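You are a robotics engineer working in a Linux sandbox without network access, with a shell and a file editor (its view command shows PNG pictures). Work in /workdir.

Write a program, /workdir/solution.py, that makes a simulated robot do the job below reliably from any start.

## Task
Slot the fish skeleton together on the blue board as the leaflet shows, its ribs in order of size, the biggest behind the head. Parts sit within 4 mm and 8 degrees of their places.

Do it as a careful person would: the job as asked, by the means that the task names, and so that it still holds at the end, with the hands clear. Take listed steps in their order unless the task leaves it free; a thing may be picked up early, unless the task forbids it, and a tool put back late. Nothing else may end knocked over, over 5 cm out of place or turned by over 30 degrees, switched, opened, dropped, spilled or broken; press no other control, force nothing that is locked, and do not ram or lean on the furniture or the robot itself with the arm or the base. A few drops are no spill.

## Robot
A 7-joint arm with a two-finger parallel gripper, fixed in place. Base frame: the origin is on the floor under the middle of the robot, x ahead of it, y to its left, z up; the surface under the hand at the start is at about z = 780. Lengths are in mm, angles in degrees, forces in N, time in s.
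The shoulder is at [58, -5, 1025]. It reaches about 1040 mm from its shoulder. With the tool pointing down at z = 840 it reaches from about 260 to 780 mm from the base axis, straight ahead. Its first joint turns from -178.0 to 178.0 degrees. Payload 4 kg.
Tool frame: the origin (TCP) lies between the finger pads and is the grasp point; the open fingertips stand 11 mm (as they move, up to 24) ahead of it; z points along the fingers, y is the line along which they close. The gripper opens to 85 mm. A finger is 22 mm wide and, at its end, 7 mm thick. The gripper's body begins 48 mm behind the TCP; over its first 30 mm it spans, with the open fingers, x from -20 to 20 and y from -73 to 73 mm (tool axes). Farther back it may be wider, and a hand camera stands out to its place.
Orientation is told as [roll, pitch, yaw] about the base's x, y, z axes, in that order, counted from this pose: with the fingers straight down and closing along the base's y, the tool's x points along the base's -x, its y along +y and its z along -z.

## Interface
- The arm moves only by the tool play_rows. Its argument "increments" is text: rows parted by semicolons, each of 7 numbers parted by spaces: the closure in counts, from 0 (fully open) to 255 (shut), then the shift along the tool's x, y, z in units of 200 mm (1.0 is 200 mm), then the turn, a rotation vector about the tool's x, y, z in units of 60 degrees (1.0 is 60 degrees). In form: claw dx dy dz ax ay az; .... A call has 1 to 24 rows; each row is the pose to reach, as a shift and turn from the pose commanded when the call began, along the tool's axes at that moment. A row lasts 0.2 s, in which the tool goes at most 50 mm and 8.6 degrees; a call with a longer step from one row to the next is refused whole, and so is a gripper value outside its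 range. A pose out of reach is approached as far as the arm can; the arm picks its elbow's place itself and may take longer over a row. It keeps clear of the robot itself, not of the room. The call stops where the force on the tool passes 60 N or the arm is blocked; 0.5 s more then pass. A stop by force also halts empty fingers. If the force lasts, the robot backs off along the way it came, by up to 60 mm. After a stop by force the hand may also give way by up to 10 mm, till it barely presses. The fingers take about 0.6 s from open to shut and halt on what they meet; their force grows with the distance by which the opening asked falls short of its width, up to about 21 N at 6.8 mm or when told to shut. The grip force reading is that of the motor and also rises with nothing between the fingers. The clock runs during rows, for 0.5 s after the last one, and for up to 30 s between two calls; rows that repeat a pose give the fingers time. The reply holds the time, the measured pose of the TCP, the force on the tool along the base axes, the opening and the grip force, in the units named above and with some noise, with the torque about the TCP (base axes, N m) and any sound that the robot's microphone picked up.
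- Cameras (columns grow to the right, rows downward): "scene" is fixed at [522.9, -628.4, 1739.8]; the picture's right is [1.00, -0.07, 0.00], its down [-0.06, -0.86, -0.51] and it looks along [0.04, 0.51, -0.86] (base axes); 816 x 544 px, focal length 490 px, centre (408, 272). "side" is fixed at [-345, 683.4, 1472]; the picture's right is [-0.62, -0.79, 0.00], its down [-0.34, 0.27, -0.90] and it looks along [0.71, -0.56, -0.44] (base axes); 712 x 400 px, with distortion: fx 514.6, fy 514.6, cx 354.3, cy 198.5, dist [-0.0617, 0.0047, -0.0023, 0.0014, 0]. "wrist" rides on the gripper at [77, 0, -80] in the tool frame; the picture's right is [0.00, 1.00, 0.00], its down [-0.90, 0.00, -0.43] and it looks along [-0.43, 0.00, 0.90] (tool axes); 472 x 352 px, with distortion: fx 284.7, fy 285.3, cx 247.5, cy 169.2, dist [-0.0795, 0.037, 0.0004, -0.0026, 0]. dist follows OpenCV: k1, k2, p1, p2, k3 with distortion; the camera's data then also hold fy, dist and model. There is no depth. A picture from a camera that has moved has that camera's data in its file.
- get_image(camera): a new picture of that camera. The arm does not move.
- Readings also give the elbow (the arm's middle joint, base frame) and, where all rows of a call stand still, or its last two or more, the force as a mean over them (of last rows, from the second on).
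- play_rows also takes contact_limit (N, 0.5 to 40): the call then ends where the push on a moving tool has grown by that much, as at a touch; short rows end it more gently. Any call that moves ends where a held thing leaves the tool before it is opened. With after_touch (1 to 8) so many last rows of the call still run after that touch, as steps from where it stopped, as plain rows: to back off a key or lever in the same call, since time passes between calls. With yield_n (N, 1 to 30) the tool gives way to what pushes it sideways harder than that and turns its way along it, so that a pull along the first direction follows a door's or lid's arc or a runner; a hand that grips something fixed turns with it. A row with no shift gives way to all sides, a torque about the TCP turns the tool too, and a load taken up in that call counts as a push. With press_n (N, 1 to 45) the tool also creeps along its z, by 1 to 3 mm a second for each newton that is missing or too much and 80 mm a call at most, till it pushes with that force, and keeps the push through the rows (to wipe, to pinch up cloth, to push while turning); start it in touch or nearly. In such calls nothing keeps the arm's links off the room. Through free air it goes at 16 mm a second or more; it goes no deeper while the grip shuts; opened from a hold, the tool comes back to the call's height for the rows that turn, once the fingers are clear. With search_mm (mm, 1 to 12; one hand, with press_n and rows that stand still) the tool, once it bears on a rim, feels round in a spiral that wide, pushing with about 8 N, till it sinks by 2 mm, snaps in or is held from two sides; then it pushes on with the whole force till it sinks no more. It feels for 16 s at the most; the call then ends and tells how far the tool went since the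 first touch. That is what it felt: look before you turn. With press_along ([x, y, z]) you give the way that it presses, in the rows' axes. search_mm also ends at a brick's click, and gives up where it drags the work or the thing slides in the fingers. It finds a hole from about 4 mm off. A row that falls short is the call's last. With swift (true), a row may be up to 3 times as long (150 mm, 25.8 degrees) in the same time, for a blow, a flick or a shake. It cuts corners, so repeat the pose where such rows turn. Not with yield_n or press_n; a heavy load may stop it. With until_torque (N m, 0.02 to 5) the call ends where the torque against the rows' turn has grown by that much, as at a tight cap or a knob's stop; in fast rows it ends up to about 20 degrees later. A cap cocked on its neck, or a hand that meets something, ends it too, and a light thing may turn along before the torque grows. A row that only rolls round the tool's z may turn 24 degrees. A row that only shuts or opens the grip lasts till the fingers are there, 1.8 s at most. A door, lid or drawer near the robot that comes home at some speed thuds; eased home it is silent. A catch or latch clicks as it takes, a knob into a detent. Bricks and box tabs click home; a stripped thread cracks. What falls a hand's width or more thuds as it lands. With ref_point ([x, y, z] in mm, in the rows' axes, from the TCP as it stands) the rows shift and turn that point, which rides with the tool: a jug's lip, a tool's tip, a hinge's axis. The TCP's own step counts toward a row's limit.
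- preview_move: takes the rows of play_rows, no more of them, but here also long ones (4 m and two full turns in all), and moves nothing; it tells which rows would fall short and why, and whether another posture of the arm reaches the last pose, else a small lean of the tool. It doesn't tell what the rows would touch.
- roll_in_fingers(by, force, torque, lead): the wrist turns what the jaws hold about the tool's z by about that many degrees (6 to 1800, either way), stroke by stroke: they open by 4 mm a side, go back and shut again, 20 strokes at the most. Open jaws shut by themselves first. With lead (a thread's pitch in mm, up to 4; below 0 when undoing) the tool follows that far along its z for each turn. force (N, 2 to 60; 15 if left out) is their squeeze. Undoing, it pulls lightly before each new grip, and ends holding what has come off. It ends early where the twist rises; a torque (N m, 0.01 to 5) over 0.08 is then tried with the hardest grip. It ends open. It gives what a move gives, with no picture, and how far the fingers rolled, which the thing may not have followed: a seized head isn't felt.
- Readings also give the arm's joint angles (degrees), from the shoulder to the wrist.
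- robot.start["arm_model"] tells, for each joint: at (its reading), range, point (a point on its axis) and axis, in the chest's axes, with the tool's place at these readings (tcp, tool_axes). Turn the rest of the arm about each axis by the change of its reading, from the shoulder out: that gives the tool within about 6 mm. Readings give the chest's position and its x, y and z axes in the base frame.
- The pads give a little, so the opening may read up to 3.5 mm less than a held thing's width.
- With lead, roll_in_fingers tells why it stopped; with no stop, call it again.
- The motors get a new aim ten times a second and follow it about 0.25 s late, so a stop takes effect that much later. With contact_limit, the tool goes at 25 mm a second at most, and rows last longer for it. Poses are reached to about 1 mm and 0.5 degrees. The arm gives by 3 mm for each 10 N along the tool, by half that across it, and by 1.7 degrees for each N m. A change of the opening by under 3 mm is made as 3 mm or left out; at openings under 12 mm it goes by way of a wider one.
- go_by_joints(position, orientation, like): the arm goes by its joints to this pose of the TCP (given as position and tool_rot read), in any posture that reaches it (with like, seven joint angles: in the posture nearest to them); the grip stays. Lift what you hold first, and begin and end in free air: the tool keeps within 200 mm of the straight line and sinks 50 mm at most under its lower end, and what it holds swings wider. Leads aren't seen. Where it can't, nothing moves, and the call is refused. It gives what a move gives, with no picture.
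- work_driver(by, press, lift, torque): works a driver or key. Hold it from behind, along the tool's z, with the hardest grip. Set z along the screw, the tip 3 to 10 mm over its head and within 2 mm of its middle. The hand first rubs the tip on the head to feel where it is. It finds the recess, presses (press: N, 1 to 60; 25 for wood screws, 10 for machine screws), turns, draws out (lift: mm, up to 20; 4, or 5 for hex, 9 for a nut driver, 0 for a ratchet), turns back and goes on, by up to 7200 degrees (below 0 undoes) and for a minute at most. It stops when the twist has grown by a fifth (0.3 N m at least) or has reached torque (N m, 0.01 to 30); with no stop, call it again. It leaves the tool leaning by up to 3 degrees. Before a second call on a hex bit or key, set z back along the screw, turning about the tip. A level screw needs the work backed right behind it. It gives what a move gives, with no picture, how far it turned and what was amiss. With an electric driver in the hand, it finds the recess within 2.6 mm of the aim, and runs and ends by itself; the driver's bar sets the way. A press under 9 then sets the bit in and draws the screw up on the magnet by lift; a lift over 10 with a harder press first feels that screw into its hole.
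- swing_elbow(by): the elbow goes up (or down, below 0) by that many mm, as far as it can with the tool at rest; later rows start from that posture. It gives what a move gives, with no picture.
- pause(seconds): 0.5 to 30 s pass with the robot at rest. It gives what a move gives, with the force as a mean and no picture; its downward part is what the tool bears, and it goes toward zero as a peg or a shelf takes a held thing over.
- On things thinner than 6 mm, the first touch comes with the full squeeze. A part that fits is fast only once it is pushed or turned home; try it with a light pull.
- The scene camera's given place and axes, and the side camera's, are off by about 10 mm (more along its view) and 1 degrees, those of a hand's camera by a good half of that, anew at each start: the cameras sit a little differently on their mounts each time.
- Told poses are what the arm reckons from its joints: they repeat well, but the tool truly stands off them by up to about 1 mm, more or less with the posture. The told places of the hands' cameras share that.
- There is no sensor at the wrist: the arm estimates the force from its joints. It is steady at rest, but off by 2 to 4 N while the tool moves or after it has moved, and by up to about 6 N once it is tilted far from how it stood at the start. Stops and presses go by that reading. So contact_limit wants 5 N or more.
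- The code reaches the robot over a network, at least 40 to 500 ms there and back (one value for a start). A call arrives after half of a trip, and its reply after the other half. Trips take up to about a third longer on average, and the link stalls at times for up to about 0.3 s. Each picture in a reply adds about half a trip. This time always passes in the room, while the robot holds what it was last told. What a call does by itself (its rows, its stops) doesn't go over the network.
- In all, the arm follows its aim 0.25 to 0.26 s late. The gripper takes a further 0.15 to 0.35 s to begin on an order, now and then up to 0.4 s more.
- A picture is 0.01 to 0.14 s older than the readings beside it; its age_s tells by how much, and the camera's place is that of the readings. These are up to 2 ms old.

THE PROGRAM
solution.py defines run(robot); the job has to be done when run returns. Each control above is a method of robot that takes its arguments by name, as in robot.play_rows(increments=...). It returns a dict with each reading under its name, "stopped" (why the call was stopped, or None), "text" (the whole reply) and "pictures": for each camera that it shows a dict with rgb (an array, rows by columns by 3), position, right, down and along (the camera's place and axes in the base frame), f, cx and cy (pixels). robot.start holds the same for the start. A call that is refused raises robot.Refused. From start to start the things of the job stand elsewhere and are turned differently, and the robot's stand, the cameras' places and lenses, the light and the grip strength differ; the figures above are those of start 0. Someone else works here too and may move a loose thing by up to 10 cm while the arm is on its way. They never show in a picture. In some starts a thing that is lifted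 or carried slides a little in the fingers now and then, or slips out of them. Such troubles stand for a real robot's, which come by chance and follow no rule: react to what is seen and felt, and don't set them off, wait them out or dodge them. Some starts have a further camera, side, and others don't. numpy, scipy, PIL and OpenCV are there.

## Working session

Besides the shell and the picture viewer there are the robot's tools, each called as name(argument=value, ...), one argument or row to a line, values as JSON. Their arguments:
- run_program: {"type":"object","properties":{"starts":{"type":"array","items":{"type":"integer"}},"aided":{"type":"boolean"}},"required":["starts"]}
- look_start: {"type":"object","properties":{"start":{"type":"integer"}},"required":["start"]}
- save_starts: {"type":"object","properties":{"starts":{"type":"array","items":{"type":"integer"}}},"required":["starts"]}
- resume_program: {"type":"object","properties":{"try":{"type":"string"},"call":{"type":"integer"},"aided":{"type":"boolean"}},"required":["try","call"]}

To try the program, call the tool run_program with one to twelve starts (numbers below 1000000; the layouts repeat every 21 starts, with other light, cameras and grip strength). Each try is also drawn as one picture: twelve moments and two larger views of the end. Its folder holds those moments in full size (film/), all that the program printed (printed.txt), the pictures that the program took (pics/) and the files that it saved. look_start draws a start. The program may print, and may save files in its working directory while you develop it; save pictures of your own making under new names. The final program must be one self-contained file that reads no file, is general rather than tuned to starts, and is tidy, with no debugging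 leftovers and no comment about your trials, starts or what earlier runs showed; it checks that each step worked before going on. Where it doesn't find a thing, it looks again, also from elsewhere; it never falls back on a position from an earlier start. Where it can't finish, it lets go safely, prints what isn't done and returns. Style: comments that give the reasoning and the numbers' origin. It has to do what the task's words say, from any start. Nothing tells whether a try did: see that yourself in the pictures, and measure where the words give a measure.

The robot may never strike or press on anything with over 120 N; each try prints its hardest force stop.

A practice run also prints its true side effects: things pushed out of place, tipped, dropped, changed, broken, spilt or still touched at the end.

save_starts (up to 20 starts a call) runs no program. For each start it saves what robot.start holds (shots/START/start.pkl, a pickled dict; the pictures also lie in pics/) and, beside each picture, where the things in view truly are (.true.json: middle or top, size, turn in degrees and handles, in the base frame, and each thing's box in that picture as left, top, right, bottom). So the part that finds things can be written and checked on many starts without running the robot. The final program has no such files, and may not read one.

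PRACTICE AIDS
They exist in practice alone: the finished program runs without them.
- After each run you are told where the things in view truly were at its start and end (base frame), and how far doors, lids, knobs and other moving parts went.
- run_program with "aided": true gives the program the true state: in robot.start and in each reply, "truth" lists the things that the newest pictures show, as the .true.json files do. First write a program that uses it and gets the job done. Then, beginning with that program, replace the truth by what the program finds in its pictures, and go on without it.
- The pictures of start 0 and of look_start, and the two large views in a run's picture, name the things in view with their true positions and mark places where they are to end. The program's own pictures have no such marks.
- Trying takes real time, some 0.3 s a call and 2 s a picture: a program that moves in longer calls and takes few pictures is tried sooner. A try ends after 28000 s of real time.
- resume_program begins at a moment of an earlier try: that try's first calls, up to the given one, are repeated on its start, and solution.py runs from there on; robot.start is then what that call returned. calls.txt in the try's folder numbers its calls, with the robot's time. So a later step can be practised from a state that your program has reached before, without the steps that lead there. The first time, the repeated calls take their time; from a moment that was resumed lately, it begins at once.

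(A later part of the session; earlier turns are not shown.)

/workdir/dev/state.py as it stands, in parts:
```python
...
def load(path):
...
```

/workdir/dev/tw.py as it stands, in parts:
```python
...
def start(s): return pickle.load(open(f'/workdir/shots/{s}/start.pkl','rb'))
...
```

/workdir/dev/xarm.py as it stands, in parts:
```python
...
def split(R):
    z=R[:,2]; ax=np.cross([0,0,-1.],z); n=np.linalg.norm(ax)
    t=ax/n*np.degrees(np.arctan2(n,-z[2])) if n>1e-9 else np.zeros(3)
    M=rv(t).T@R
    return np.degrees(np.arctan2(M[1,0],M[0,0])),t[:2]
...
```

```bash
cd /workdir; cat dev/truth.py; cat > /tmp/q.py <<'E'
import pickle,numpy as np
np.set_printoptions(precision=1,suppress=True)
log=pickle.load(open('runs/020_start46/log.pkl','rb'))
for n,k,kw,o in log:
    if n in (453,456,459,461,463,465,467,493,496,498,1298,1301,1303,1304,1305):
        print(n,k,o.get('position'),o.get('tool_rot'),o.get('width'))
        for t in o.get('truth') or []:
            if ('rib' in t['name'] and max(t['size'])==77) or 'block' in t['name']: print('     ',{a:b for a,b in t.items() if a not in('box',)})
E
python3 /tmp/q.py | cut -c1-260; ls runs/020_start46/pics | sed -n '1,400p' | tr '\n' ' ' | cut -c1-1500
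```

```text
import pickle,sys
log=pickle.load(open('/workdir/runs/%s/log.pkl'%sys.argv[1],'rb'))
for n,k,kw,o in log[int(sys.argv[2]):int(sys.argv[3])]:
    if k!='get_image':
      for t in o.get('truth') or []:
        if sys.argv[4] in t['name']: print(n,k,o['position'],o['tool_rot'],{a:b for a,b in t.items() if a in ('centre','yaw','tilt','foot_top_z')})
453 get_image None None None
      {'name': 'fish rib', 'centre': [460.0, -19.0, 783.0], 'size': [6.0, 37.0, 77.0], 'yaw': 148.0, 'tilt': 90, 'foot_top_z': [780.0, 786.0]}
456 get_image None None None
      {'name': 'fish rib', 'centre': [602.0, -429.0, 1011.0], 'size': [6.0, 37.0, 77.0], 'yaw': 93.0, 'tilt': 3, 'foot_top_z': [972.0, 1050.0]}
      {'name': 'slotted block', 'centre': [631.0, -370.0, 789.0], 'size': [200.0, 170.0, 18.0], 'yaw': -87.0, 'tilt': 0, 'foot_top_z': [780.0, 798.0]}
459 get_image None None None
      {'name': 'fish rib', 'centre': [601.0, -429.0, 851.0], 'size': [6.0, 37.0, 77.0], 'yaw': 93.0, 'tilt': 4, 'foot_top_z': [813.0, 890.0]}
      {'name': 'slotted block', 'centre': [631.0, -370.0, 789.0], 'size': [200.0, 170.0, 18.0], 'yaw': -87.0, 'tilt': 0, 'foot_top_z': [780.0, 798.0]}
461 play_rows [601.7, -406.6, 845.3] [0.1, -45.9, -89.3] 36.8
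      {'name': 'fish rib', 'centre': [602.0, -429.0, 836.0], 'size': [6.0, 37.0, 77.0], 'yaw': 91.0, 'tilt': 2, 'foot_top_z': [798.0, 875.0]}
      {'name': 'slotted block', 'centre': [631.0, -370.0, 789.0], 'size': [200.0, 170.0, 18.0], 'yaw': -87.0, 'tilt': 0, 'foot_top_z': [780.0, 798.0]}
463 play_rows [603.1, -414.9, 845.5] [0.1, -45.9, -89.3] 36.8
      {'name': 'fish rib', 'centre': [603.0, -437.0, 837.0], 'size': [6.0, 37.0, 77.0], 'yaw': 91.0, 'tilt': 2, 'foot_top_z': [798.0, 875.0]}
      {'name': 'slotted block', 'centre': [631.0, -370.0, 789.0], 'size': [200.0, 170.0, 18.0], 'yaw': -87.0, 'tilt': 0, 'foot_top_z': [780.0, 798.0]}
465 play_rows [602.3, -406.4, 845.4] [0.7, -46.1, -89.8] 36.8
      {'name': 'fish rib', 'centre': [602.0, -428.0, 836.0], 'size': [6.0, 37.0, 77.0], 'yaw': 91.0, 'tilt': 2, 'foot_top_z': [798.0, 875.0]}
      {'name': 'slotted block', 'centre': [631.0, -370.0, 789.0], 'size': [200.0, 170.0, 18.0], 'yaw': -87.0, 'tilt': 0, 'foot_top_z': [780.0, 798.0]}
467 play_rows [602.1, -407.0, 845.2] [0.1, -45.8, -89.3] 36.8
      {'name': 'fish rib', 'centre': [602.0, -429.0, 836.0], 'size': [6.0, 37.0, 77.0], 'yaw': 91.0, 'tilt': 2, 'foot_top_z': [798.0, 875.0]}
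      {'name': 'slotted block', 'centre': [631.0, -370.0, 789.0], 'size': [200.0, 170.0, 18.0], 'yaw': -87.0, 'tilt': 0, 'foot_top_z': [780.0, 798.0]}
493 get_image None None None
      {'name': 'fish rib', 'centre': [679.0, -323.0, 1006.0], 'size': [6.0, 37.0, 77.0], 'yaw': 91.0, 'tilt': 3, 'foot_top_z': [967.0, 1045.0]}
      {'name': 'slotted block', 'centre': [631.0, -370.0, 789.0], 'size': [200.0, 170.0, 18.0], 'yaw': -87.0, 'tilt': 0, 'foot_top_z': [780.0, 798.0]}
496 get_image None None None
      {'name': 'fish rib', 'centre': [679.0, -323.0, 854.0], 'size': [6.0, 37.0, 77.0], 'yaw': 91.0, 'tilt': 3, 'foot_top_z': [816.0, 893.0]}
      {'name': 'slotted block', 'centre': [631.0, -370.0, 789.0], 'size': [200.0, 170.0, 18.0], 'yaw': -87.0, 'tilt': 0, 'foot_top_z': [780.0, 798.0]}
498 play_rows [679.5, -299.9, 845.1] [0.4, -46.6, -89.7] 36.8
      {'name': 'fish rib', 'centre': [679.0, -322.0, 836.0], 'size': [6.0, 37.0, 77.0], 'yaw': 91.0, 'tilt': 2, 'foot_top_z': [798.0, 875.0]}
      {'name': 'slotted block', 'centre': [631.0, -370.0, 789.0], 'size': [200.0, 170.0, 18.0], 'yaw': -87.0, 'tilt': 0, 'foot_top_z': [780.0, 798.0]}
1298 get_image None None None
      {'name': 'fish rib', 'centre': [677.0, -323.0, 1009.0], 'size': [6.0, 37.0, 77.0], 'yaw': 93.0, 'tilt': 0, 'foot_top_z': [970.0, 1047.0]}
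      {'name': 'slotted block', 'centre': [630.0, -371.0, 789.0], 'size': [200.0, 170.0, 18.0], 'yaw': -87.0, 'tilt': 0, 'foot_top_z': [780.0, 798.0]}
1301 get_image None None None
      {'name': 'fish rib', 'centre': [678.0, -322.0, 854.0], 'size': [6.0, 37.0, 77.0], 'yaw': 93.0, 'tilt': 0, 'foot_top_z': [815.0, 892.0]}
      {'name': 'slotted block', 'centre': [630.0, -371.0, 789.0], 'size': [200.0, 170.0, 18.0], 'yaw': -87.0, 'tilt': 0, 'foot_top_z': [780.0, 798.0]}
1303 play_rows [676.5, -299.8, 837.1] [0.2, 47.9, 93.5] 36.8
      {'name': 'fish rib', 'centre': [677.0, -322.0, 830.0], 'size': [6.0, 37.0, 77.0], 'yaw': 93.0, 'tilt': 0, 'foot_top_z': [792.0, 869.0]}
      {'name': 'slotted block', 'centre': [630.0, -370.0, 789.0], 'size': [200.0, 170.0, 18.0], 'yaw': -87.0, 'tilt': 0, 'foot_top_z': [780.0, 798.0]}
1304 play_rows [676.8, -300.0, 830.2] [0.2, 48.0, 93.4] 36.8
      {'name': 'fish rib', 'centre': [678.0, -322.0, 824.0], 'size': [6.0, 37.0, 77.0], 'yaw': 93.0, 'tilt': 0, 'foot_top_z': [785.0, 862.0]}
      {'name': 'slotted block', 'centre': [630.0, -370.0, 789.0], 'size': [200.0, 170.0, 18.0], 'yaw': -87.0, 'tilt': 0, 'foot_top_z': [780.0, 798.0]}
1305 play_rows [675.8, -299.3, 828.2] [0.2, 48.0, 93.4] 46.1
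      {'name': 'fish rib', 'centre': [678.0, -323.0, 824.0], 'size': [6.0, 37.0, 77.0], 'yaw': 93.0, 'tilt': 1, 'foot_top_z': [785.0, 862.0]}
      {'name': 'slotted block', 'centre': [630.0, -370.0, 789.0], 'size': [200.0, 170.0, 18.0], 'yaw': -87.0, 'tilt': 0, 'foot_top_z': [780.0, 798.0]}
000_scene.json 000_scene.png 000_side.json 000_side.png 000_wrist.json 000_wrist.png 005_wrist.json 005_wrist.png 008_wrist.json 008_wrist.png 010_wrist.json 010_wrist.png 014_wrist.json 014_wrist.png 016_wrist.json 016_wrist.png 019_wrist.json 019_wrist.png 021_wrist.json 021_wrist.png 023_wrist.json 023_wrist.png 027_wrist.json 027_wrist.png 029_wrist.json 029_wrist.png 033_wrist.json 033_wrist.png 035_wrist.json 035_wrist.png 038_wrist.json 038_wrist.png 040_wrist.json 040_wrist.png 043_wrist.json 043_wrist.png 045_wrist.json 045_wrist.png 048_wrist.json 048_wrist.png 050_wrist.json 050_wrist.png 065_wrist.json 065_wrist.png 067_wrist.json 067_wrist.png 069_wrist.json 069_wrist.png 072_wrist.json 072_wrist.png 074_wrist.json 074_wrist.png 077_wrist.json 077_wrist.png 079_wrist.json 079_wrist.png 081_wrist.json 081_wrist.png 084_wrist.json 084_wrist.png 094_wrist.json 094_wrist.png 099_wrist.json 099_wrist.png 1000_wrist.json 1000_wrist.png 1002_wrist.json 1002_wrist.png 1004_wrist.json 1004_wrist.png 1006_wrist.json 1006_wrist.png 1008_wrist.json 1008_wrist.png 1016_wrist.json 1016_wrist.png 1026_wrist.json 1026_wrist.png 1028_wrist.json 1028_wrist.png 1030_wrist.json 1030_wrist.png 1032_wrist.json 1032_wrist.png 1034_wrist.json 1034_wrist.png 103_wrist.json 103_wrist.png 1044_wrist.json 1044_wrist.png 1055_wrist.json 1055_wrist.png 1057_wrist.json 1057_wrist.png 1059_wrist.json 1059_wrist.png 1061_wrist.json 1061_wrist.png 1063_wrist.json 1063_wrist.png 1071_wrist.json 10
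```

```bash
cd /workdir; grep -vE "TEXT|follow |seen " runs/020_start50/notes.txt | sed -n '12,200p' | cut -c1-170
```

```text
[38 92s] block again 0.76
[38 92s] rib margins [143. 390.  71. 144. 112. 305.  71. 221. 119.]
[38 92s] PART prop
[38 92s] grip prop faces [ 0. -0. -1.] [1. 0. 0.] 0.00 (3.17, 8.00, board)
[44 109s] gripped 6.00 6.00 (-1.70, 1.70, 2.00)
   [45] TRUTH HELD forked prop [-0.79  0.42 37.8 ] at [635. 248. 855.] yaw -54.0 tilt 0
   [46] INJECTED ['prop', 'travel', 0.65]
   [46] TRUTH LEFT forked prop at [603.  -8. 802.] yaw -45.0 tilt 70 [780.0, 825.0]
[46 114s] TROUBLE it slipped out of the fingers
   [47] TRUTH MOVED forked prop [603.  -8. 802.] -45.0 -> [602.  -3. 797.] -90.0 tilt 72
[65 150s] FOUND prop [602.6    1.84 799.36] [602.15  -3.06 797.16] [ 0.05 -0.94  0.33] [-0.02  0.32  0.95] 0.81 (0.79, 0.79, 0.81, 0.79, 0.79, 0.79)
[65 150s] grip prop edges [ 0.   -0.74 -0.67] [ 0.    0.67 -0.74] 0 (21.46, 8.00, board)
[70 169s] bed True False -2
[72 172s] gripped 29.70 28.31 (-1.40, -0.60, 0.40)
   [73] TRUTH HELD forked prop [15.59 -0.03 41.71] at [602.  -3. 797.] yaw -90.0 tilt 72
[73 172s] in hand [ 0.82  0.63 -1.92] [0. 0. 0.] [ 1.05 -1.36  0.93] 0.89
   [75] INJECTED ['prop', 'travel', 0.97]
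   [75] TRUTH LEFT forked prop at [ 637. -338.  801.] yaw 171.0 tilt 90 [798.0, 804.0]
[75 180s] TROUBLE it slipped out of the fingers
[98 229s] FOUND prop [ 638.96 -338.22  801.33] [ 637.54 -337.82  802.  ] [ 0.99 -0.15 -0.  ] [-0.01 -0.04 -1.  ] 0.77 (0.72, 0.77, 0.72, 0.55, 0.72, 0.76)
   TRUTH leaflet [ 956. -224.  913.] -83.0
[153 358s] not found seaweed [857.79 -63.23 818.32] [863.72 -71.98 812.4 ] [ 0.08  0.99 -0.07] [-0.99  0.07 -0.11] 0.71 (0.40, 0.44, 0.71, 0.51)
[153 358s] not found seaweed [857.79 -63.23 818.32] [862.92 -65.46 814.24] [ 0.03  1.   -0.05] [-1.    0.03 -0.05] 0.51 (0.40, 0.44, 0.71, 0.51)
[153 358s] not found seaweed [857.79 -63.23 818.32] [859.95 -67.1  824.39] [ 0.1  -0.79 -0.6 ] [-0.97  0.06 -0.25] 0.44 (0.40, 0.44, 0.71, 0.51)
[177 412s] grip prop edges [0.   0.98 0.17] [ 0.   -0.17  0.98] 0 (74.36, 5.85, None)
[184 436s] gripped 29.70 28.31 (-1.60, -0.20, 4.20)
   [185] TRUTH HELD forked prop [-31.55   0.29   5.71] at [ 637. -338.  801.] yaw 0 tilt 90
[186 439s] TROUBLE there is no free spot on the table for the prop
[187 470s] TROUBLE there is no free spot on the table for the prop
[188 502s] TROUBLE there is no free spot on the table for the prop
[189 533s] TROUBLE there is no free spot on the table for the prop
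[190 564s] TROUBLE there is no free spot on the table for the prop
[191 595s] TROUBLE there is no free spot on the table for the prop
[192 626s] TROUBLE there is no free spot on the table for the prop
[193 657s] TROUBLE there is no free spot on the table for the prop
[194 688s] TROUBLE there is no free spot on the table for the prop
[195 720s] TROUBLE there is no free spot on the table for the prop
[196 751s] TROUBLE there is no free spot on the table for the prop
[197 782s] TROUBLE there is no free spot on the table for the prop
[200 816s] PART prop
[200 816s] TROUBLE there is no free spot on the table for the prop
[201 847s] TROUBLE there is no free spot on the table for the prop
[202 879s] TROUBLE there is no free spot on the table for the prop
[203 910s] TROUBLE there is no free spot on the table for the prop
[204 941s] TROUBLE there is no free spot on the table for the prop
[205 972s] TROUBLE there is no free spot on the table for the prop
[206 1003s] TROUBLE there is no free spot on the table for the prop
[207 1034s] TROUBLE there is no free spot on the table for the prop
[208 1066s] TROUBLE there is no free spot on the table for the prop
[209 1097s] TROUBLE there is no free spot on the table for the prop
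[210 1128s] TROUBLE there is no free spot on the table for the prop
   [211] TRUTH IN HAND forked prop [-31.55   0.29   5.71] -> [-31.1    0.07   8.65] yaw -49.0 tilt 97
[211 1159s] TROUBLE there is no free spot on the table for the prop
[212 1190s] TROUBLE there is no free spot on the table for the prop
[213 1221s] TROUBLE there is no free spot on the table for the prop
[216 1254s] PART prop
[216 1254s] TROUBLE there is no free spot on the table for the prop
[217 1286s] TROUBLE there is no free spot on the table for the prop
[218 1317s] TROUBLE there is no free spot on the table for the prop
[219 1348s] TROUBLE there is no free spot on the table for the prop
[220 1379s] TROUBLE there is no free spot on the table for the prop
[221 1410s] TROUBLE there is no free spot on the table for the prop
[222 1441s] TROUBLE there is no free spot on the table for the prop
[223 1472s] TROUBLE there is no free spot on the table for the prop
[224 1504s] TROUBLE there is no free spot on the table for the prop
[225 1535s] TROUBLE there is no free spot on the table for the prop
[226 1566s] TROUBLE there is no free spot on the table for the prop
[227 1597s] TROUBLE there is no free spot on the table for the prop
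[228 1628s] TROUBLE there is no free spot on the table for the prop
[229 1659s] TROUBLE there is no free spot on the table for the prop
   [233] TRUTH LEFT forked prop at [ 613. -231.  957.] yaw -43.0 tilt 93 [951.0, 963.0]
   [234] TRUTH MOVED forked prop [ 613. -231.  957.] -43.0 -> [ 613. -232.  861.] -43.0 tilt 93
   [235] TRUTH MOVED forked prop [ 613. -232.  861.] -43.0 -> [ 614. -232.  812.] -44.0 tilt 93
   [236] TRUTH MOVED forked prop [ 614. -232.  812.] -44.0 -> [ 613. -232.  801.] 110.0 tilt 90
[239 1744s] NOT DONE (prop, prop, seaweed, seaweed, backbone, rib 1, rib 2, rib 3, rib 4, rib 5, rib 6, rib 7, rib 8, rib 9)
real time 4592 s, cpu 2777 s
```

```bash
cd /workdir; grep -vE "TEXT|follow |not found|in hand" runs/020_start43/notes.txt | sed -n '40,175p' | cut -c1-150
```

```text
[91 192s] seen prop 0.15 0.13 1.00
[93 196s] seen rib 1 0.08 1.32 0.91
[93 196s] seen rib 4 0.40 0.27 0.98
[93 196s] seen rib 6 0.23 1.27 1.00
[93 196s] seen rib 7 0.14 0.16 1.00
[93 196s] seen rib 9 0.18 0.64 0.83
[114 237s] FOUND seaweed [679.04 226.89 799.27] [676.32 224.1  800.94] [-0.65 -0.7   0.3 ] [-0.73  0.68 -0.01] 0.99 (0.99, 0.99, 0.92, 0.47)
[114 237s] grip seaweed faces [-0.69  0.   -0.72] [-0.72  0.    0.69] 0.00 (15.29, 8.00, board)
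[120 264s] gripped 6.10 6.00 (0.80, 1.70, -2.60)
   [121] TRUTH HELD plywood seaweed [-14.54   0.21  24.08] at [676. 224. 827.] yaw -132.0 tilt 73
[129 283s] entered 0.00 10.39 (-3.20, 1.80, -1.60) True
[131 287s] gauged -0.01
[133 290s] entered 0 7.30 (-3.30, 1.10, -0.80) False
[134 291s] pushed -0.00 (-4.20, 5.10, 1.70) False
   [135] TRUTH LEFT plywood seaweed at [ 530. -176.  821.] yaw -90.0 tilt 0 [785.0, 857.0]
[138 298s] seen seaweed 0.26 0.14 1.00
[138 298s] PART seaweed
[138 298s] grip seaweed faces [ 0.03 -0.   -1.  ] [1.   0.   0.03] 0.00 (6.08, 7.22, board)
[144 313s] gripped 6.10 6.00 (0.60, 2.40, -0.90)
   [145] TRUTH HELD plywood seaweed [-2.41 -0.18 29.54] at [ 589. -485.  846.] yaw -65.0 tilt 0
[152 331s] entered 0.00 6.97 (-1.40, 0.50, -0.80) False
[153 332s] pushed -0.13 (-1.20, 1.20, 4.20) False
   [154] TRUTH LEFT plywood seaweed at [634. -26. 821.] yaw -90.0 tilt 0 [785.0, 857.0]
[157 338s] seen seaweed 0.21 0.12 1.00
[157 338s] PART backbone
[159 342s] grip backbone faces [ 0. -0. -1.] [1. 0. 0.] 0.50 (3.97, 8.00, board)
   TRUTH leaflet [ 950. -154.  913.] -84.0
[165 357s] gripped 6.10 6.00 (-1.90, 1.30, -0.20)
   [166] TRUTH HELD fish backbone [6.87 0.36 7.42] at [ 771. -115.  863.] yaw -86.0 tilt 1
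   [167] INJECTED ['backbone', 'travel', 0.5]
   [167] TRUTH LEFT fish backbone at [ 665. -126.  801.] yaw -102.0 tilt 90 [798.0, 804.0]
   [167] TRUTH MOVED plywood seaweed [634. -26. 821.] -90.0 -> [634. -23. 822.] -90.0 tilt 6
[167 362s] TROUBLE it slipped out of the fingers
[172 369s] seen prop 0.50 0.73 1.00
[172 369s] seen prop 0.27 0.18 1.00
[172 369s] seen seaweed 0.38 0.44 0.92
[172 369s] seen seaweed 1.21 0.81 0.76
[184 393s] FOUND backbone [ 671.65 -107.98  804.13] [ 665.4  -126.35  801.63] [-0.98  0.2   0.  ] [0. 0. 1.] 0.84 (0.83, 0.84, 0.49, 0.29, 0.26, 0.26)
[184 393s] grip backbone edges [ 0.42 -0.91  0.  ] [-0.91 -0.42  0.  ] 0 (57.37, 4.14, board)
[189 410s] bed True False -2
   [190] TRUTH MOVED plywood seaweed [634. -23. 822.] -90.0 -> [634. -25. 821.] -90.0 tilt 0
[191 413s] gripped 27.90 28.00 (-2.40, 1.80, 0.60)
   [192] TRUTH HELD fish backbone [25.26 -1.33 13.32] at [ 665. -125.  801.] yaw -102.0 tilt 90
   [195] TRUTH IN HAND fish backbone [25.26 -1.33 13.32] -> [20.69 -0.8  17.05] yaw 91.0 tilt 1
[202 442s] entered 0.00 39.18 (0.50, 0.80, -7.30) False
[203 445s] pushed 19.98 (1.50, 0.90, -4.60) True
   [204] TRUTH MOVED forked prop [583.  58. 830.] -90.0 -> [582.  56. 829.] -90.0 tilt 1
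   [204] TRUTH MOVED plywood seaweed [ 530. -176.  821.] -90.0 -> [ 530. -178.  821.] -90.0 tilt 0
   [204] TRUTH MOVED forked prop [ 582. -259.  830.] -90.0 -> [ 584. -260.  830.] -90.0 tilt 3
   [204] TRUTH MOVED plywood seaweed [634. -25. 821.] -90.0 -> [634. -27. 821.] -90.0 tilt 0
   [204] TRUTH MOVED blue display board [ 582. -100.  789.] -90.0 -> [ 582. -102.  789.] -90.0 tilt 0
[204 463s] searched 19.88 (0.20, 1.00, 0.70)
   [205] TRUTH MOVED forked prop [ 584. -260.  830.] -90.0 -> [ 582. -261.  829.] -90.0 tilt 0
[205 465s] TROUBLE the backbone didn't go home
[213 477s] entered 0.00 38.18 (0.00, 1.00, -6.00) False
[214 481s] pushed 16.08 (1.10, 1.70, -5.70) True
   [215] TRUTH MOVED forked prop [582.  56. 829.] -90.0 -> [581.  58. 830.] -90.0 tilt 3
   [215] TRUTH MOVED forked prop [ 582. -261.  829.] -90.0 -> [ 582. -258.  829.] -90.0 tilt 3
[215 486s] searched 8.38 (1.40, 0.80, -4.20)
   [216] TRUTH MOVED plywood seaweed [ 530. -178.  821.] -90.0 -> [ 532. -178.  821.] -90.0 tilt 0
   [216] TRUTH MOVED forked prop [ 582. -258.  829.] -90.0 -> [ 584. -259.  829.] -90.0 tilt 3
[216 503s] searched 7.78 (2.30, 1.40, 1.30)
   [217] TRUTH LEFT fish backbone at [ 586. -101.  890.] yaw 92.0 tilt 4 [824.0, 957.0]
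[222 516s] seen backbone 9.70 1.42 0.51
[224 519s] seen backbone 11.48 3.71 0.72
[228 529s] seen backbone 10.37 1.70 0.54
[271 631s] FOUND backbone [581.81  36.96 875.08] [ 586.21 -102.25  890.16] [-0.02  0.07  1.  ] [-1.   -0.03 -0.02] 0.81 (0.81, 0.19, 0.20, 0.27)
[271 631s] grip backbone faces [ 0.03 -0.   -1.  ] [1.   0.   0.03] 0.00 (3.95, 8.00, board)
[276 648s] gripped 6.10 6.00 (0.70, 4.30, 0.10)
   [277] TRUTH HELD fish backbone [ 7.73 -0.05  7.06] at [ 586. -103.  915.] yaw 92.0 tilt 4
   [277] TRUTH MOVED forked prop [581.  58. 830.] -90.0 -> [582.  56. 830.] -90.0 tilt 0
   [277] TRUTH MOVED forked prop [ 584. -259.  829.] -90.0 -> [ 584. -261.  842.] -90.0 tilt 3
   [278] TRUTH MOVED forked prop [ 584. -261.  842.] -90.0 -> [ 583. -216.  801.] -88.0 tilt 90
[286 669s] entered 0.00 38.64 (-0.70, 1.40, 0.00) False
   [287] TRUTH MOVED forked prop [582.  56. 830.] -90.0 -> [583.  55. 829.] -90.0 tilt 2
[287 672s] pushed -1.06 (-0.40, 2.50, 0.00) False
   [288] TRUTH LEFT fish backbone at [ 583. -103.  866.] yaw -90.0 tilt 5 [797.0, 936.0]
[293 681s] seen backbone 3.84 3.31 0.25
[297 688s] seen backbone 0.83 2.50 0.25
[301 697s] seen backbone 4.77 4.10 0.26
[322 744s] FOUND backbone [584.33 -77.82 863.5 ] [ 583.13 -104.1   865.4 ] [ 0.01 -0.08  1.  ] [ 1.    0.   -0.01] 0.92 (0.92, 0.28, 0.23, 0.22)
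[322 744s] grip backbone faces [-0.03 -0.   -1.  ] [ 1.    0.   -0.03] 0.00 (4.84, 8.00, board)
[328 767s] gripped 6.10 6.00 (-0.60, 1.00, 0.60)
   [329] TRUTH HELD fish backbone [6.31 0.03 5.92] at [ 583. -103.  892.] yaw -90.0 tilt 5
   [329] TRUTH MOVED forked prop [583.  55. 829.] -90.0 -> [582.  56. 830.] -90.0 tilt 0
[336 779s] entered 0.00 38.50 (-1.50, 1.60, -0.40) False
[337 782s] pushed -1.90 (0.10, 0.40, -0.30) False
   [338] TRUTH LEFT fish backbone at [ 583. -103.  866.] yaw -90.0 tilt 5 [797.0, 936.0]
   [338] TRUTH MOVED forked prop [582.  56. 830.] -90.0 -> [582.  54. 830.] -90.0 tilt 3
[343 791s] seen backbone 1.36 1.62 0.31
[347 798s] seen backbone 1.16 2.01 0.31
[349 803s] seen backbone 1.60 1.05 0.46
[370 848s] FOUND backbone [ 583.6  -183.37  833.54] [ 582.78 -104.06  865.66] [-0.01 -0.08  1.  ] [1.   0.01 0.01] 0.91 (0.91, 0.17, 0.09, 0.13)
[370 848s] grip backbone faces [ 0. -0. -1.] [1. 0. 0.] 0.00 (4.10, 8.00, board)
[376 866s] gripped 6.10 6.00 (-1.90, 1.00, 0.80)
   [377] TRUTH HELD fish backbone [7.   0.09 6.39] at [ 583. -104.  892.] yaw -90.0 tilt 5
   [378] TRUTH MOVED forked prop [582.  54. 830.] -90.0 -> [583.  56. 829.] -90.0 tilt 0
[384 879s] entered 0.00 38.72 (-1.20, 1.10, -0.70) False
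[385 882s] pushed -1.78 (-0.40, 0.50, 2.10) False
   [386] TRUTH LEFT fish backbone at [ 583. -103.  866.] yaw -90.0 tilt 5 [797.0, 936.0]
   [386] TRUTH MOVED forked prop [583.  56. 829.] -90.0 -> [583.  54. 830.] -90.0 tilt 3
[391 891s] seen backbone 6.94 1.40 0.51
[395 898s] seen backbone 3.83 0.74 0.28
[397 902s] seen backbone 2.64 0.80 0.45
[418 946s] FOUND backbone [ 582.94 -213.34  825.2 ] [ 582.35 -104.09  865.91] [-0.   -0.08  1.  ] [ 1. -0.  0.] 0.96 (0.96, 0.14, 0.17, 0.12)
[418 946s] grip backbone faces [ 0. -0. -1.] [1. 0. 0.] 0.00 (4.50, 8.00, board)
[424 964s] gripped 6.10 6.00 (-0.10, 2.40, -1.10)
   [425] TRUTH HELD fish backbone [ 6.38 -0.52  7.12] at [ 583. -103.  891.] yaw -90.0 tilt 5
   [425] TRUTH MOVED forked prop [583.  54. 830.] -90.0 -> [583.  56. 830.] -90.0 tilt 0
[432 976s] entered 0.00 39.04 (-1.70, -0.40, 0.10) False
[433 979s] pushed -1.36 (1.60, 0.80, 1.00) False
   [434] TRUTH LEFT fish backbone at [ 583. -103.  866.] yaw -90.0 tilt 5 [797.0, 936.0]
   [434] TRUTH MOVED forked prop [583.  56. 830.] -90.0 -> [583.  54. 830.] -90.0 tilt 3
[439 988s] seen backbone 2.02 1.53 0.27
[443 995s] seen backbone 1.67 1.22 0.27
[447 1004s] seen backbone 1.94 1.77 0.28
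[490 1105s] FOUND backbone [583.35 -34.01 859.53] [ 583.2  -104.64  865.59] [-0.   -0.09  1.  ] [1. 0. 0.] 0.88 (0.88, 0.29, 0.13, 0.22)
[490 1105s] grip backbone faces [-0.07 -0.   -1.  ] [ 1.    0.   -0.07] 0.00 (5.06, 8.00, board)
[496 1125s] gripped 6.10 6.00 (1.20, 0.80, -0.30)
   [497] TRUTH HELD fish backbone [ 7.54  0.46 15.9 ] at [ 583. -103.  881.] yaw -90.0 tilt 5
   [498] TRUTH LEFT fish backbone at [ 584. -104.  876.] yaw -89.0 tilt 8 [797.0, 955.0]
   [498] TRUTH MOVED forked prop [583.  54. 830.] -90.0 -> [582.  57. 830.] -90.0 tilt 2
[498 1128s] TROUBLE it slipped out of the fingers
[503 1136s] seen prop 0.27 0.08 0.01
[503 1136s] seen prop 0.49 1.27 0.39
[503 1136s] seen seaweed 0.27 0.31 1.00
[503 1136s] seen seaweed 0.23 0.19 1.00
[505 1140s] seen prop 0.87 1.75 0.57
[505 1140s] seen prop 0.48 1.00 0.35
[507 1146s] seen prop 0.30 2.02 0.27
[517 1164s] FOUND prop [ 583.26 -217.04  804.35] [ 583.18 -217.16  799.9 ] [ 0.  1. -0.] [0.01 0.   1.  ] 0.80 (0.74, 0.79, 0.71, 0.80, 0.80, 0.80)
[573 1306s] FOUND backbone [ 583.34 -121.17  869.66] [ 583.44 -104.64  875.  ] [-0.   -0.13  0.99] [1.   0.01 0.01] 0.91 (0.91, 0.90, 0.85, 0.85)
[573 1306s] grip backbone faces [ 0.07 -0.   -1.  ] [1.   0.   0.07] 0.00 (5.70, 8.00, board)
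[579 1325s] gripped 6.10 6.00 (-0.60, -1.10, -1.00)
   [580] TRUTH HELD fish backbone [6.78 0.31 6.  ] at [ 583. -104.  902.] yaw -89.0 tilt 8
   [580] TRUTH MOVED forked prop [582.  57. 830.] -90.0 -> [582.  56. 830.] -89.0 tilt 0
```

```bash
cd /workdir; grep -nE "PART|pushed|pressed|searched|TROUBLE the|IN HAND|HELD fish rib|LEFT fish rib|grip rib" runs/020_start43/notes.txt | awk -F: '$1>330' | cut -c1-160 | head -70
```

```text
347:[677 1550s] pushed -1.08 (0.50, 0.60, 1.00) False
376:[759 1734s] pushed -1.43 (0.70, 1.10, 1.80) False
395:[795 1810s] pushed -1.45 (-0.50, 1.70, -0.40) False
419:[845 1918s] pushed -1.25 (-2.10, 1.60, 0.20) False
442:[865 1956s] PART prop
452:   [883] TRUTH IN HAND fish backbone [ 5.78 -0.12  6.96] -> [ 6.26 -0.09 14.25] yaw 21.0 tilt 18
458:[894 2061s] TROUBLE the fingers met something beside the prop
474:[964 2220s] TROUBLE the fingers didn't get the prop
480:[1001 2297s] PART prop
513:[1052 2425s] pushed -1.50 (-2.70, 2.10, -1.30) False
517:[1057 2435s] PART seaweed
518:[1057 2435s] PART seaweed
519:[1057 2435s] PART backbone
530:[1074 2475s] pushed 1.47 (1.60, 1.70, -5.90) True
543:[1095 2520s] pushed 7.10 (-0.80, -0.50, -1.10) True
548:[1096 2538s] searched -0.20 (-2.20, 0.50, 5.70)
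554:[1100 2545s] PART rib 1
555:[1100 2545s] grip rib 1 faces [ 0. -0. -1.] [1. 0. 0.] 0.00 (5.87, 8.00, board)
558:   [1107] TRUTH HELD fish rib 140 [ 0.1  -0.61 88.5 ] at [477. 298. 857.] yaw -85.0 tilt 0
565:[1115 2576s] pushed 23.67 (-0.20, 1.20, -0.50) True
567:[1116 2593s] searched 22.87 (-1.60, 1.20, 6.10)
568:[1117 2595s] pressed 22.77 (-1.70, 1.00, 10.20)
569:[1118 2598s] TROUBLE the rib 1 didn't go home
577:[1127 2610s] pushed 37.47 (0.60, 2.50, -0.30) True
578:   [1128] TRUTH IN HAND fish rib 140 [ 0.1  -0.61 88.5 ] -> [ 1.07  3.16 87.41] yaw -89.0 tilt 2
580:[1128 2628s] searched 36.57 (-1.40, 0.40, 4.70)
581:[1129 2629s] pressed 36.47 (-2.40, 1.00, 9.50)
582:[1130 2632s] TROUBLE the rib 1 didn't go home
584:   [1136] TRUTH LEFT fish rib 140 at [454. -86. 814.] yaw 75.0 tilt 63 [780.0, 848.0]
588:[1150 2686s] grip rib 1 edges [ 0.   -0.74 -0.67] [ 0.   -0.67  0.74] 0 (31.89, 3.40, board)
592:   [1158] TRUTH HELD fish rib 140 [ 9.13  0.39 16.56] at [456. -81. 784.] yaw 165.0 tilt 90
595:   [1165] TRUTH LEFT fish rib 140 at [460. -40. 783.] yaw 86.0 tilt 90 [780.0, 786.0]
597:[1176 2755s] grip rib 1 edges [ 0.   -0.74 -0.67] [ 0.   -0.67  0.74] 0 (31.28, 3.40, board)
601:   [1185] TRUTH HELD fish rib 140 [ 7.79 -0.51 18.27] at [460. -40. 783.] yaw -148.0 tilt 90
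604:   [1191] TRUTH LEFT fish rib 140 at [440. -59. 783.] yaw 101.0 tilt 90 [780.0, 786.0]
606:[1202 2823s] grip rib 1 edges [ 0.   -0.74 -0.67] [ 0.   -0.67  0.74] 0 (30.05, 3.40, board)
610:   [1211] TRUTH HELD fish rib 140 [ 8.3   0.21 18.7 ] at [439. -58. 783.] yaw 19.0 tilt 90
613:   [1217] TRUTH LEFT fish rib 140 at [440. -98. 783.] yaw 71.0 tilt 90 [780.0, 786.0]
615:[1228 2888s] grip rib 1 edges [ 0.   -0.74 -0.67] [ 0.   -0.67  0.74] 0 (31.32, 3.40, board)
619:   [1237] TRUTH HELD fish rib 140 [ 8.61 -0.38 18.51] at [441. -98. 783.] yaw -17.0 tilt 90
622:   [1244] TRUTH LEFT fish rib 140 at [419. -81. 783.] yaw -109.0 tilt 90 [780.0, 786.0]
624:[1256 2971s] grip rib 1 edges [ 0.   -0.74 -0.67] [ 0.   -0.67  0.74] 0 (29.04, 3.40, board)
628:   [1264] TRUTH HELD fish rib 140 [ 8.59 -0.3  17.7 ] at [419. -81. 783.] yaw 147.0 tilt 90
631:   [1270] TRUTH LEFT fish rib 140 at [440. -60. 783.] yaw -109.0 tilt 90 [780.0, 786.0]
633:[1282 3038s] grip rib 1 edges [ 0.   -0.74 -0.67] [ 0.   -0.67  0.74] 0 (30.04, 3.40, board)
637:   [1290] TRUTH HELD fish rib 140 [ 9.25 -0.26 17.64] at [440. -60. 783.] yaw -156.0 tilt 90
640:   [1296] TRUTH LEFT fish rib 140 at [420. -60. 783.] yaw -124.0 tilt 90 [780.0, 786.0]
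642:[1308 3104s] grip rib 1 edges [ 0.   -0.74 -0.67] [ 0.   -0.67  0.74] 0 (31.85, 3.40, board)
646:   [1316] TRUTH HELD fish rib 140 [ 9.88 -0.18 17.46] at [420. -60. 783.] yaw -32.0 tilt 90
649:   [1323] TRUTH LEFT fish rib 140 at [400. -39. 783.] yaw 116.0 tilt 90 [780.0, 786.0]
651:[1332 3171s] grip rib 1 edges [ 0.    0.74 -0.67] [0.   0.67 0.74] 0 (30.56, 3.40, board)
655:   [1341] TRUTH HELD fish rib 140 [ 8.88  0.29 18.1 ] at [399. -40. 783.] yaw 28.0 tilt 90
658:   [1347] TRUTH LEFT fish rib 140 at [441. -39. 783.] yaw 56.0 tilt 90 [780.0, 786.0]
660:[1358 3237s] grip rib 1 edges [ 0.   -0.74 -0.67] [ 0.   -0.67  0.74] 0 (33.20, 3.37, board)
664:   [1367] TRUTH HELD fish rib 140 [-4.69  0.03 30.19] at [441. -38. 783.] yaw -33.0 tilt 90
667:   [1373] TRUTH LEFT fish rib 140 at [440. -78. 783.] yaw 101.0 tilt 90 [780.0, 786.0]
669:[1384 3306s] grip rib 1 edges [ 0.   -0.74 -0.67] [ 0.   -0.67  0.74] 0 (31.11, 3.40, board)
673:   [1393] TRUTH HELD fish rib 140 [ 8.42  0.07 19.45] at [439. -78. 783.] yaw -168.0 tilt 90
675:   [1395] TRUTH IN HAND fish rib 140 [ 8.42  0.07 19.45] -> [ 6.45  0.44 22.96] yaw 100.0 tilt 92
677:   [1399] TRUTH LEFT fish rib 140 at [439. -94. 783.] yaw 101.0 tilt 90 [780.0, 786.0]
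679:[1410 3372s] grip rib 1 edges [ 0.   -0.74 -0.67] [ 0.   -0.67  0.74] 0 (32.78, 3.40, board)
683:   [1419] TRUTH HELD fish rib 140 [ 8.21 -0.04 18.22] at [439. -94. 783.] yaw 4.0 tilt 90
686:   [1425] TRUTH LEFT fish rib 140 at [460. -79. 783.] yaw 86.0 tilt 90 [780.0, 786.0]
687:[1426 3420s] PART rib 2
688:[1426 3420s] grip rib 2 faces [ 0. -0. -1.] [1. 0. 0.] 0.00 (5.61, 8.00, board)
691:   [1434] TRUTH HELD fish rib 131 [-0.06 -0.34 61.5 ] at [ 506. -501.  876.] yaw -64.0 tilt 0
694:   [1440] TRUTH IN HAND fish rib 131 [-0.06 -0.34 61.5 ] -> [-0.28 -0.1  63.9 ] yaw -90.0 tilt 0
696:[1442 3453s] pushed 2.27 (-1.80, 0.90, 4.90) False
697:[1443 3455s] pressed 2.17 (-2.30, 1.00, 9.30)
698:   [1444] TRUTH LEFT fish rib 131 at [584. -23. 878.] yaw -90.0 tilt 0 [812.0, 943.0]
```

```bash
cd /workdir; grep -hE "IN HAND" runs/0*/notes.txt | cut -c1-140 | awk '{$1="";print}' | head -70
```

```text
 TRUTH IN HAND plywood seaweed [ 1.01 0.74 36.3 ] -> [ 2.82 -0.2 47.72] yaw -90.0 tilt 1
 TRUTH IN HAND plywood seaweed [ 2.82 -0.2 47.72] -> [ 2.51 -0.23 45.04] yaw -91.0 tilt 3
 TRUTH IN HAND fish rib 140 [-1.04 -0.32 74.3 ] -> [-1.31 0.12 78.99] yaw -91.0 tilt 0
 TRUTH IN HAND fish rib 104 [ 0.5 -1.1 55.9] -> [ 0.27 -0.6 60.8 ] yaw -91.0 tilt 0
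 TRUTH IN HAND plywood seaweed [-4. -0.12 36.06] -> [-1.94 -0.04 33.21] yaw -90.0 tilt 5
 TRUTH IN HAND fish rib 113 [-0.22 -0.47 59.7 ] -> [ 0.3 -0.21 63.9 ] yaw -90.0 tilt 0
 TRUTH IN HAND fish rib 95 [-0.07 -0.21 52.1 ] -> [ 0.1 0.1 56.2] yaw -90.0 tilt 0
 TRUTH IN HAND fish rib 95 [ 0.1 0.1 56.2] -> [-0.2 -0.49 60.2 ] yaw -90.0 tilt 0
 TRUTH IN HAND fish rib 68 [ 0.15 0.11 38.9 ] -> [ 0.25 -0.07 41.6 ] yaw -90.0 tilt 0
 TRUTH IN HAND forked prop [-1.51 0.26 37.77] -> [-1.51 0.39 43.17] yaw -79.0 tilt 0
 TRUTH IN HAND forked prop [-1.16 0.68 37.9 ] -> [-1. 0.43 40.9 ] yaw -90.0 tilt 0
 TRUTH IN HAND fish rib 122 [-0.31 -1. 64.2 ] -> [-1.86 0.12 74.7 ] yaw -91.0 tilt 0
 TRUTH IN HAND plywood seaweed [ 0.25 -0.91 35.6 ] -> [ 0.77 -1.1 39. ] yaw -90.0 tilt 0
 TRUTH IN HAND fish rib 104 [-12.03 -1.36 54.27] -> [-12.1 1.01 54.91] yaw -90.0 tilt 0
 TRUTH IN HAND plywood seaweed [-2.91 -1.99 35.08] -> [-3.39 0.56 35.24] yaw -90.0 tilt 0
 TRUTH IN HAND fish rib 140 [-0.57 -0.19 73.2 ] -> [-1.82 0.05 80.71] yaw -90.0 tilt 1
 TRUTH IN HAND fish rib 131 [-0.32 0.62 61.9 ] -> [-1.12 0.77 31.5 ] yaw 117.0 tilt 90
 TRUTH IN HAND fish rib 131 [-1.12 0.77 31.5 ] -> [-0.55 0.94 26.9 ] yaw 124.0 tilt 90
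 TRUTH IN HAND fish rib 131 [-0.55 0.94 26.9 ] -> [ 1.05 1.94 63.31] yaw 128.0 tilt 90
 TRUTH IN HAND fish rib 131 [ 0.99 0.78 62.1 ] -> [ 0.74 0.79 32.1 ] yaw 128.0 tilt 90
 TRUTH IN HAND fish rib 131 [ 0.74 0.79 32.1 ] -> [ 0.85 1.45 26.6 ] yaw 156.0 tilt 90
 TRUTH IN HAND fish rib 131 [ 0.85 1.45 26.6 ] -> [ 2.48 0.68 63.11] yaw 131.0 tilt 90
 TRUTH IN HAND fish rib 131 [ 1.17 -0.1 62.1 ] -> [ 1.35 0.23 31.7 ] yaw 131.0 tilt 90
 TRUTH IN HAND fish rib 131 [ 1.35 0.23 31.7 ] -> [ 1.48 0.05 26.6 ] yaw 52.0 tilt 90
 TRUTH IN HAND fish rib 131 [ 1.48 0.05 26.6 ] -> [-1.79 0.65 26.61] yaw 21.0 tilt 90
 TRUTH IN HAND fish rib 131 [-1.79 0.65 26.61] -> [-1.55 0.73 63.11] yaw 124.0 tilt 90
 TRUTH IN HAND fish rib 131 [ 0.31 -1.22 62.3 ] -> [ 0.96 -0.51 32.1 ] yaw 124.0 tilt 90
 TRUTH IN HAND fish rib 131 [ 0.96 -0.51 32.1 ] -> [ 0.95 -0.29 26.7 ] yaw 122.0 tilt 90
 TRUTH IN HAND fish rib 131 [ 0.95 -0.29 26.7 ] -> [-1.9 1.04 26.6 ] yaw -177.0 tilt 90
 TRUTH IN HAND fish rib 131 [-1.9 1.04 26.6 ] -> [-2. 1.1 64.5] yaw 117.0 tilt 90
 TRUTH IN HAND fish rib 131 [ 0.72 0.85 61.7 ] -> [ 0.25 1.24 32.1 ] yaw 117.0 tilt 90
 TRUTH IN HAND fish rib 131 [ 0.25 1.24 32.1 ] -> [ 0.41 0.87 26.7 ] yaw 90.0 tilt 90
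 TRUTH IN HAND fish rib 131 [ 0.41 0.87 26.7 ] -> [ 0.98 0.59 63.3 ] yaw 116.0 tilt 90
 TRUTH IN HAND fish rib 131 [ 0.81 -0.61 61.7 ] -> [ 1.06 -0.26 32.1 ] yaw 116.0 tilt 90
 TRUTH IN HAND fish rib 131 [ 1.06 -0.26 32.1 ] -> [ 0.65 0.15 26.8 ] yaw 114.0 tilt 90
 TRUTH IN HAND fish rib 131 [ 0.65 0.15 26.8 ] -> [ 0.9 -0.59 63.6 ] yaw 117.0 tilt 90
 TRUTH IN HAND fish rib 131 [ 0.23 0.89 61.6 ] -> [ 0.56 1.32 31.3 ] yaw 117.0 tilt 90
 TRUTH IN HAND fish rib 131 [ 0.56 1.32 31.3 ] -> [ 0.05 0.84 26.9 ] yaw 118.0 tilt 90
 TRUTH IN HAND fish rib 131 [ 0.05 0.84 26.9 ] -> [-0.04 -0.68 63.5 ] yaw 117.0 tilt 90
 TRUTH IN HAND fish rib 131 [ 0.88 -0.03 61.1 ] -> [ 0.91 -0.03 31.8 ] yaw 117.0 tilt 90
 TRUTH IN HAND fish rib 131 [ 0.91 -0.03 31.8 ] -> [ 1.35 -0.06 26.4 ] yaw 35.0 tilt 90
 TRUTH IN HAND fish rib 131 [ 1.35 -0.06 26.4 ] -> [ 1.08 0.84 62.7 ] yaw 117.0 tilt 90
 TRUTH IN HAND fish rib 131 [ 0.64 -0.88 61.6 ] -> [ 0.03 -0.45 32.1 ] yaw 117.0 tilt 90
 TRUTH IN HAND fish rib 131 [ 0.03 -0.45 32.1 ] -> [ 0.62 -0.21 26.6 ] yaw 107.0 tilt 90
 TRUTH IN HAND fish rib 131 [ 0.62 -0.21 26.6 ] -> [-0.38 -1.34 62.9 ] yaw 115.0 tilt 90
 TRUTH IN HAND fish rib 131 [-0.5 0.76 61.6 ] -> [-0.76 0.59 31.7 ] yaw 115.0 tilt 90
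 TRUTH IN HAND fish rib 131 [-0.76 0.59 31.7 ] -> [-0.51 0.44 26.7 ] yaw 80.0 tilt 90
 TRUTH IN HAND fish rib 131 [-0.51 0.44 26.7 ] -> [-1.05 -0.3 63.2 ] yaw 115.0 tilt 90
 TRUTH IN HAND fish rib 131 [ 0.48 0.2 61.6 ] -> [ 0.93 0.3 31.6 ] yaw 115.0 tilt 90
 TRUTH IN HAND fish rib 131 [ 0.93 0.3 31.6 ] -> [ 0.62 0.22 26.9 ] yaw 102.0 tilt 90
 TRUTH IN HAND fish rib 131 [ 0.62 0.22 26.9 ] -> [ 0.2 0.22 62.4 ] yaw 116.0 tilt 90
 TRUTH IN HAND fish rib 131 [ 1.09 0.97 61.4 ] -> [ 0.86 1.35 32.2 ] yaw 116.0 tilt 90
 TRUTH IN HAND fish rib 131 [ 0.86 1.35 32.2 ] -> [ 0.54 0.95 26.5 ] yaw 110.0 tilt 90
 TRUTH IN HAND fish rib 131 [ 0.54 0.95 26.5 ] -> [ 1.34 1.55 62.4 ] yaw 116.0 tilt 90
 TRUTH IN HAND fish rib 122 [ 0.67 0.36 61.5 ] -> [ 0.57 0.57 31.4 ] yaw -20.0 tilt 90
 TRUTH IN HAND fish rib 122 [ 0.57 0.57 31.4 ] -> [ 0.62 -0.68 26.4 ] yaw -140.0 tilt 90
 TRUTH IN HAND fish rib 122 [ 0.62 -0.68 26.4 ] -> [ 0.24 1.48 63.1 ] yaw 9.0 tilt 90
 TRUTH IN HAND fish rib 122 [-0.17 -0.93 60.6 ] -> [-0.51 -0.72 31.3 ] yaw 9.0 tilt 90
 TRUTH IN HAND fish rib 122 [-0.51 -0.72 31.3 ] -> [-0.53 -0.98 26.7 ] yaw -54.0 tilt 90
 TRUTH IN HAND fish rib 122 [-0.53 -0.98 26.7 ] -> [-0.31 0.13 62.8 ] yaw 9.0 tilt 90
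 TRUTH IN HAND fish rib 122 [-0.73 -0.43 61. ] -> [-0.75 -0.84 31.1 ] yaw 9.0 tilt 90
 TRUTH IN HAND fish rib 122 [-0.75 -0.84 31.1 ] -> [-0.75 -0.85 26.6 ] yaw -151.0 tilt 90
 TRUTH IN HAND fish rib 122 [-0.75 -0.85 26.6 ] -> [-1.66 1.57 62.7 ] yaw 9.0 tilt 90
 TRUTH IN HAND fish rib 122 [ 0.19 -0.28 60.6 ] -> [ 0.11 -0.07 31.2 ] yaw 9.0 tilt 90
 TRUTH IN HAND fish rib 122 [ 0.11 -0.07 31.2 ] -> [ 0.28 -0.35 26.5 ] yaw -164.0 tilt 90
 TRUTH IN HAND fish rib 122 [ 0.28 -0.35 26.5 ] -> [-0.92 1.6 61.1 ] yaw 9.0 tilt 90
 TRUTH IN HAND fish rib 122 [-0.58 -0.6 62.1 ] -> [-0.25 -0.48 31.7 ] yaw 9.0 tilt 90
 TRUTH IN HAND fish rib 122 [-0.25 -0.48 31.7 ] -> [-0.2 -0.55 26.7 ] yaw -134.0 tilt 90
 TRUTH IN HAND fish rib 122 [-0.2 -0.55 26.7 ] -> [-2.13 1.14 26.59] yaw -64.0 tilt 90
 TRUTH IN HAND fish rib 122 [-2.13 1.14 26.59] -> [-2.17 2.26 61.47] yaw 9.0 tilt 90
```

```bash
cd /workdir; python3 - <<'E'
import json,glob,pickle,numpy as np
for d in sorted(glob.glob('shots/*'),key=lambda s:int(s.split('/')[1])):
    T={}
    for f in glob.glob(d+'/**/*.true.json',recursive=True):
        j=json.load(open(f)); j=j if isinstance(j,list) else j.get('things',j)
        for t in j:
            if t['name'] in('leaflet',) or 'strip' in t['name'] or 'backbone' in t['name']: T[t['name']]=t
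    s=pickle.load(open(d+'/start.pkl','rb')); sh=np.array(s['arm_model']['point'][0])+s['chest position']
    print(d,sh[:2].round(),[(k[:8],t.get('centre'),t.get('yaw'),t.get('size') if k=='leaflet' else '') for k,t in T.items()])
E
```

```text
shots/0 [60.  0.] [('fish bac', [733.0, -2.0, 838.0], -101.0, '')]
shots/1 [60.  0.] [('fish bac', [772.0, -115.0, 838.0], -86.0, '')]
shots/2 [60. -0.] [('fish bac', [843.0, 16.0, 838.0], -86.0, '')]
shots/3 [60.  0.] [('fish bac', [811.0, 29.0, 838.0], -96.0, '')]
shots/4 [60.  0.] [('fish bac', [756.0, -35.0, 838.0], -86.0, '')]
shots/5 [60. -0.] [('fish bac', [715.0, -262.0, 838.0], -83.0, ''), ('grooved ', [715.0, -267.0, 789.0], -83.0, '')]
shots/6 [60.  0.] [('fish bac', [764.0, -70.0, 838.0], -79.0, '')]
shots/7 [60.  0.] [('fish bac', [819.0, 59.0, 838.0], -90.0, '')]
shots/8 [60.  0.] [('fish bac', [724.0, -201.0, 838.0], -95.0, '')]
shots/9 [60. -0.] [('fish bac', [763.0, 11.0, 838.0], -81.0, '')]
shots/10 [60.  0.] [('fish bac', [554.0, -531.0, 838.0], -134.0, '')]
shots/11 [60. -0.] [('fish bac', [726.0, 23.0, 838.0], -83.0, '')]
shots/12 [60.  0.] [('fish bac', [758.0, -90.0, 838.0], -94.0, '')]
shots/13 [60.  0.] [('fish bac', [813.0, -120.0, 838.0], -103.0, '')]
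shots/14 [60.  0.] [('fish bac', [769.0, -6.0, 838.0], -85.0, '')]
shots/15 [60.  0.] [('fish bac', [733.0, -92.0, 838.0], -94.0, '')]
shots/16 [60.  0.] [('fish bac', [803.0, -141.0, 838.0], -105.0, '')]
shots/17 [60.  0.] [('fish bac', [749.0, -156.0, 838.0], -97.0, '')]
shots/18 [60.  0.] [('fish bac', [718.0, -167.0, 838.0], -94.0, '')]
shots/19 [60.  0.] [('fish bac', [718.0, 61.0, 838.0], -96.0, '')]
shots/20 [60.  0.] [('fish bac', [748.0, -191.0, 838.0], -94.0, '')]
shots/21 [60.  0.] [('fish bac', [733.0, -2.0, 838.0], -101.0, '')]
shots/22 [60.  0.] [('fish bac', [772.0, -115.0, 838.0], -86.0, '')]
shots/23 [60.  0.] [('fish bac', [843.0, 16.0, 838.0], -86.0, '')]
shots/31 [60.  0.] [('fish bac', [554.0, -531.0, 838.0], -134.0, '')]
shots/42 [60.  0.] [('fish bac', [733.0, -2.0, 838.0], -101.0, '')]
shots/43 [60. -0.] [('fish bac', [772.0, -115.0, 838.0], -86.0, '')]
shots/52 [60. -0.] [('fish bac', [554.0, -531.0, 838.0], -134.0, '')]
```

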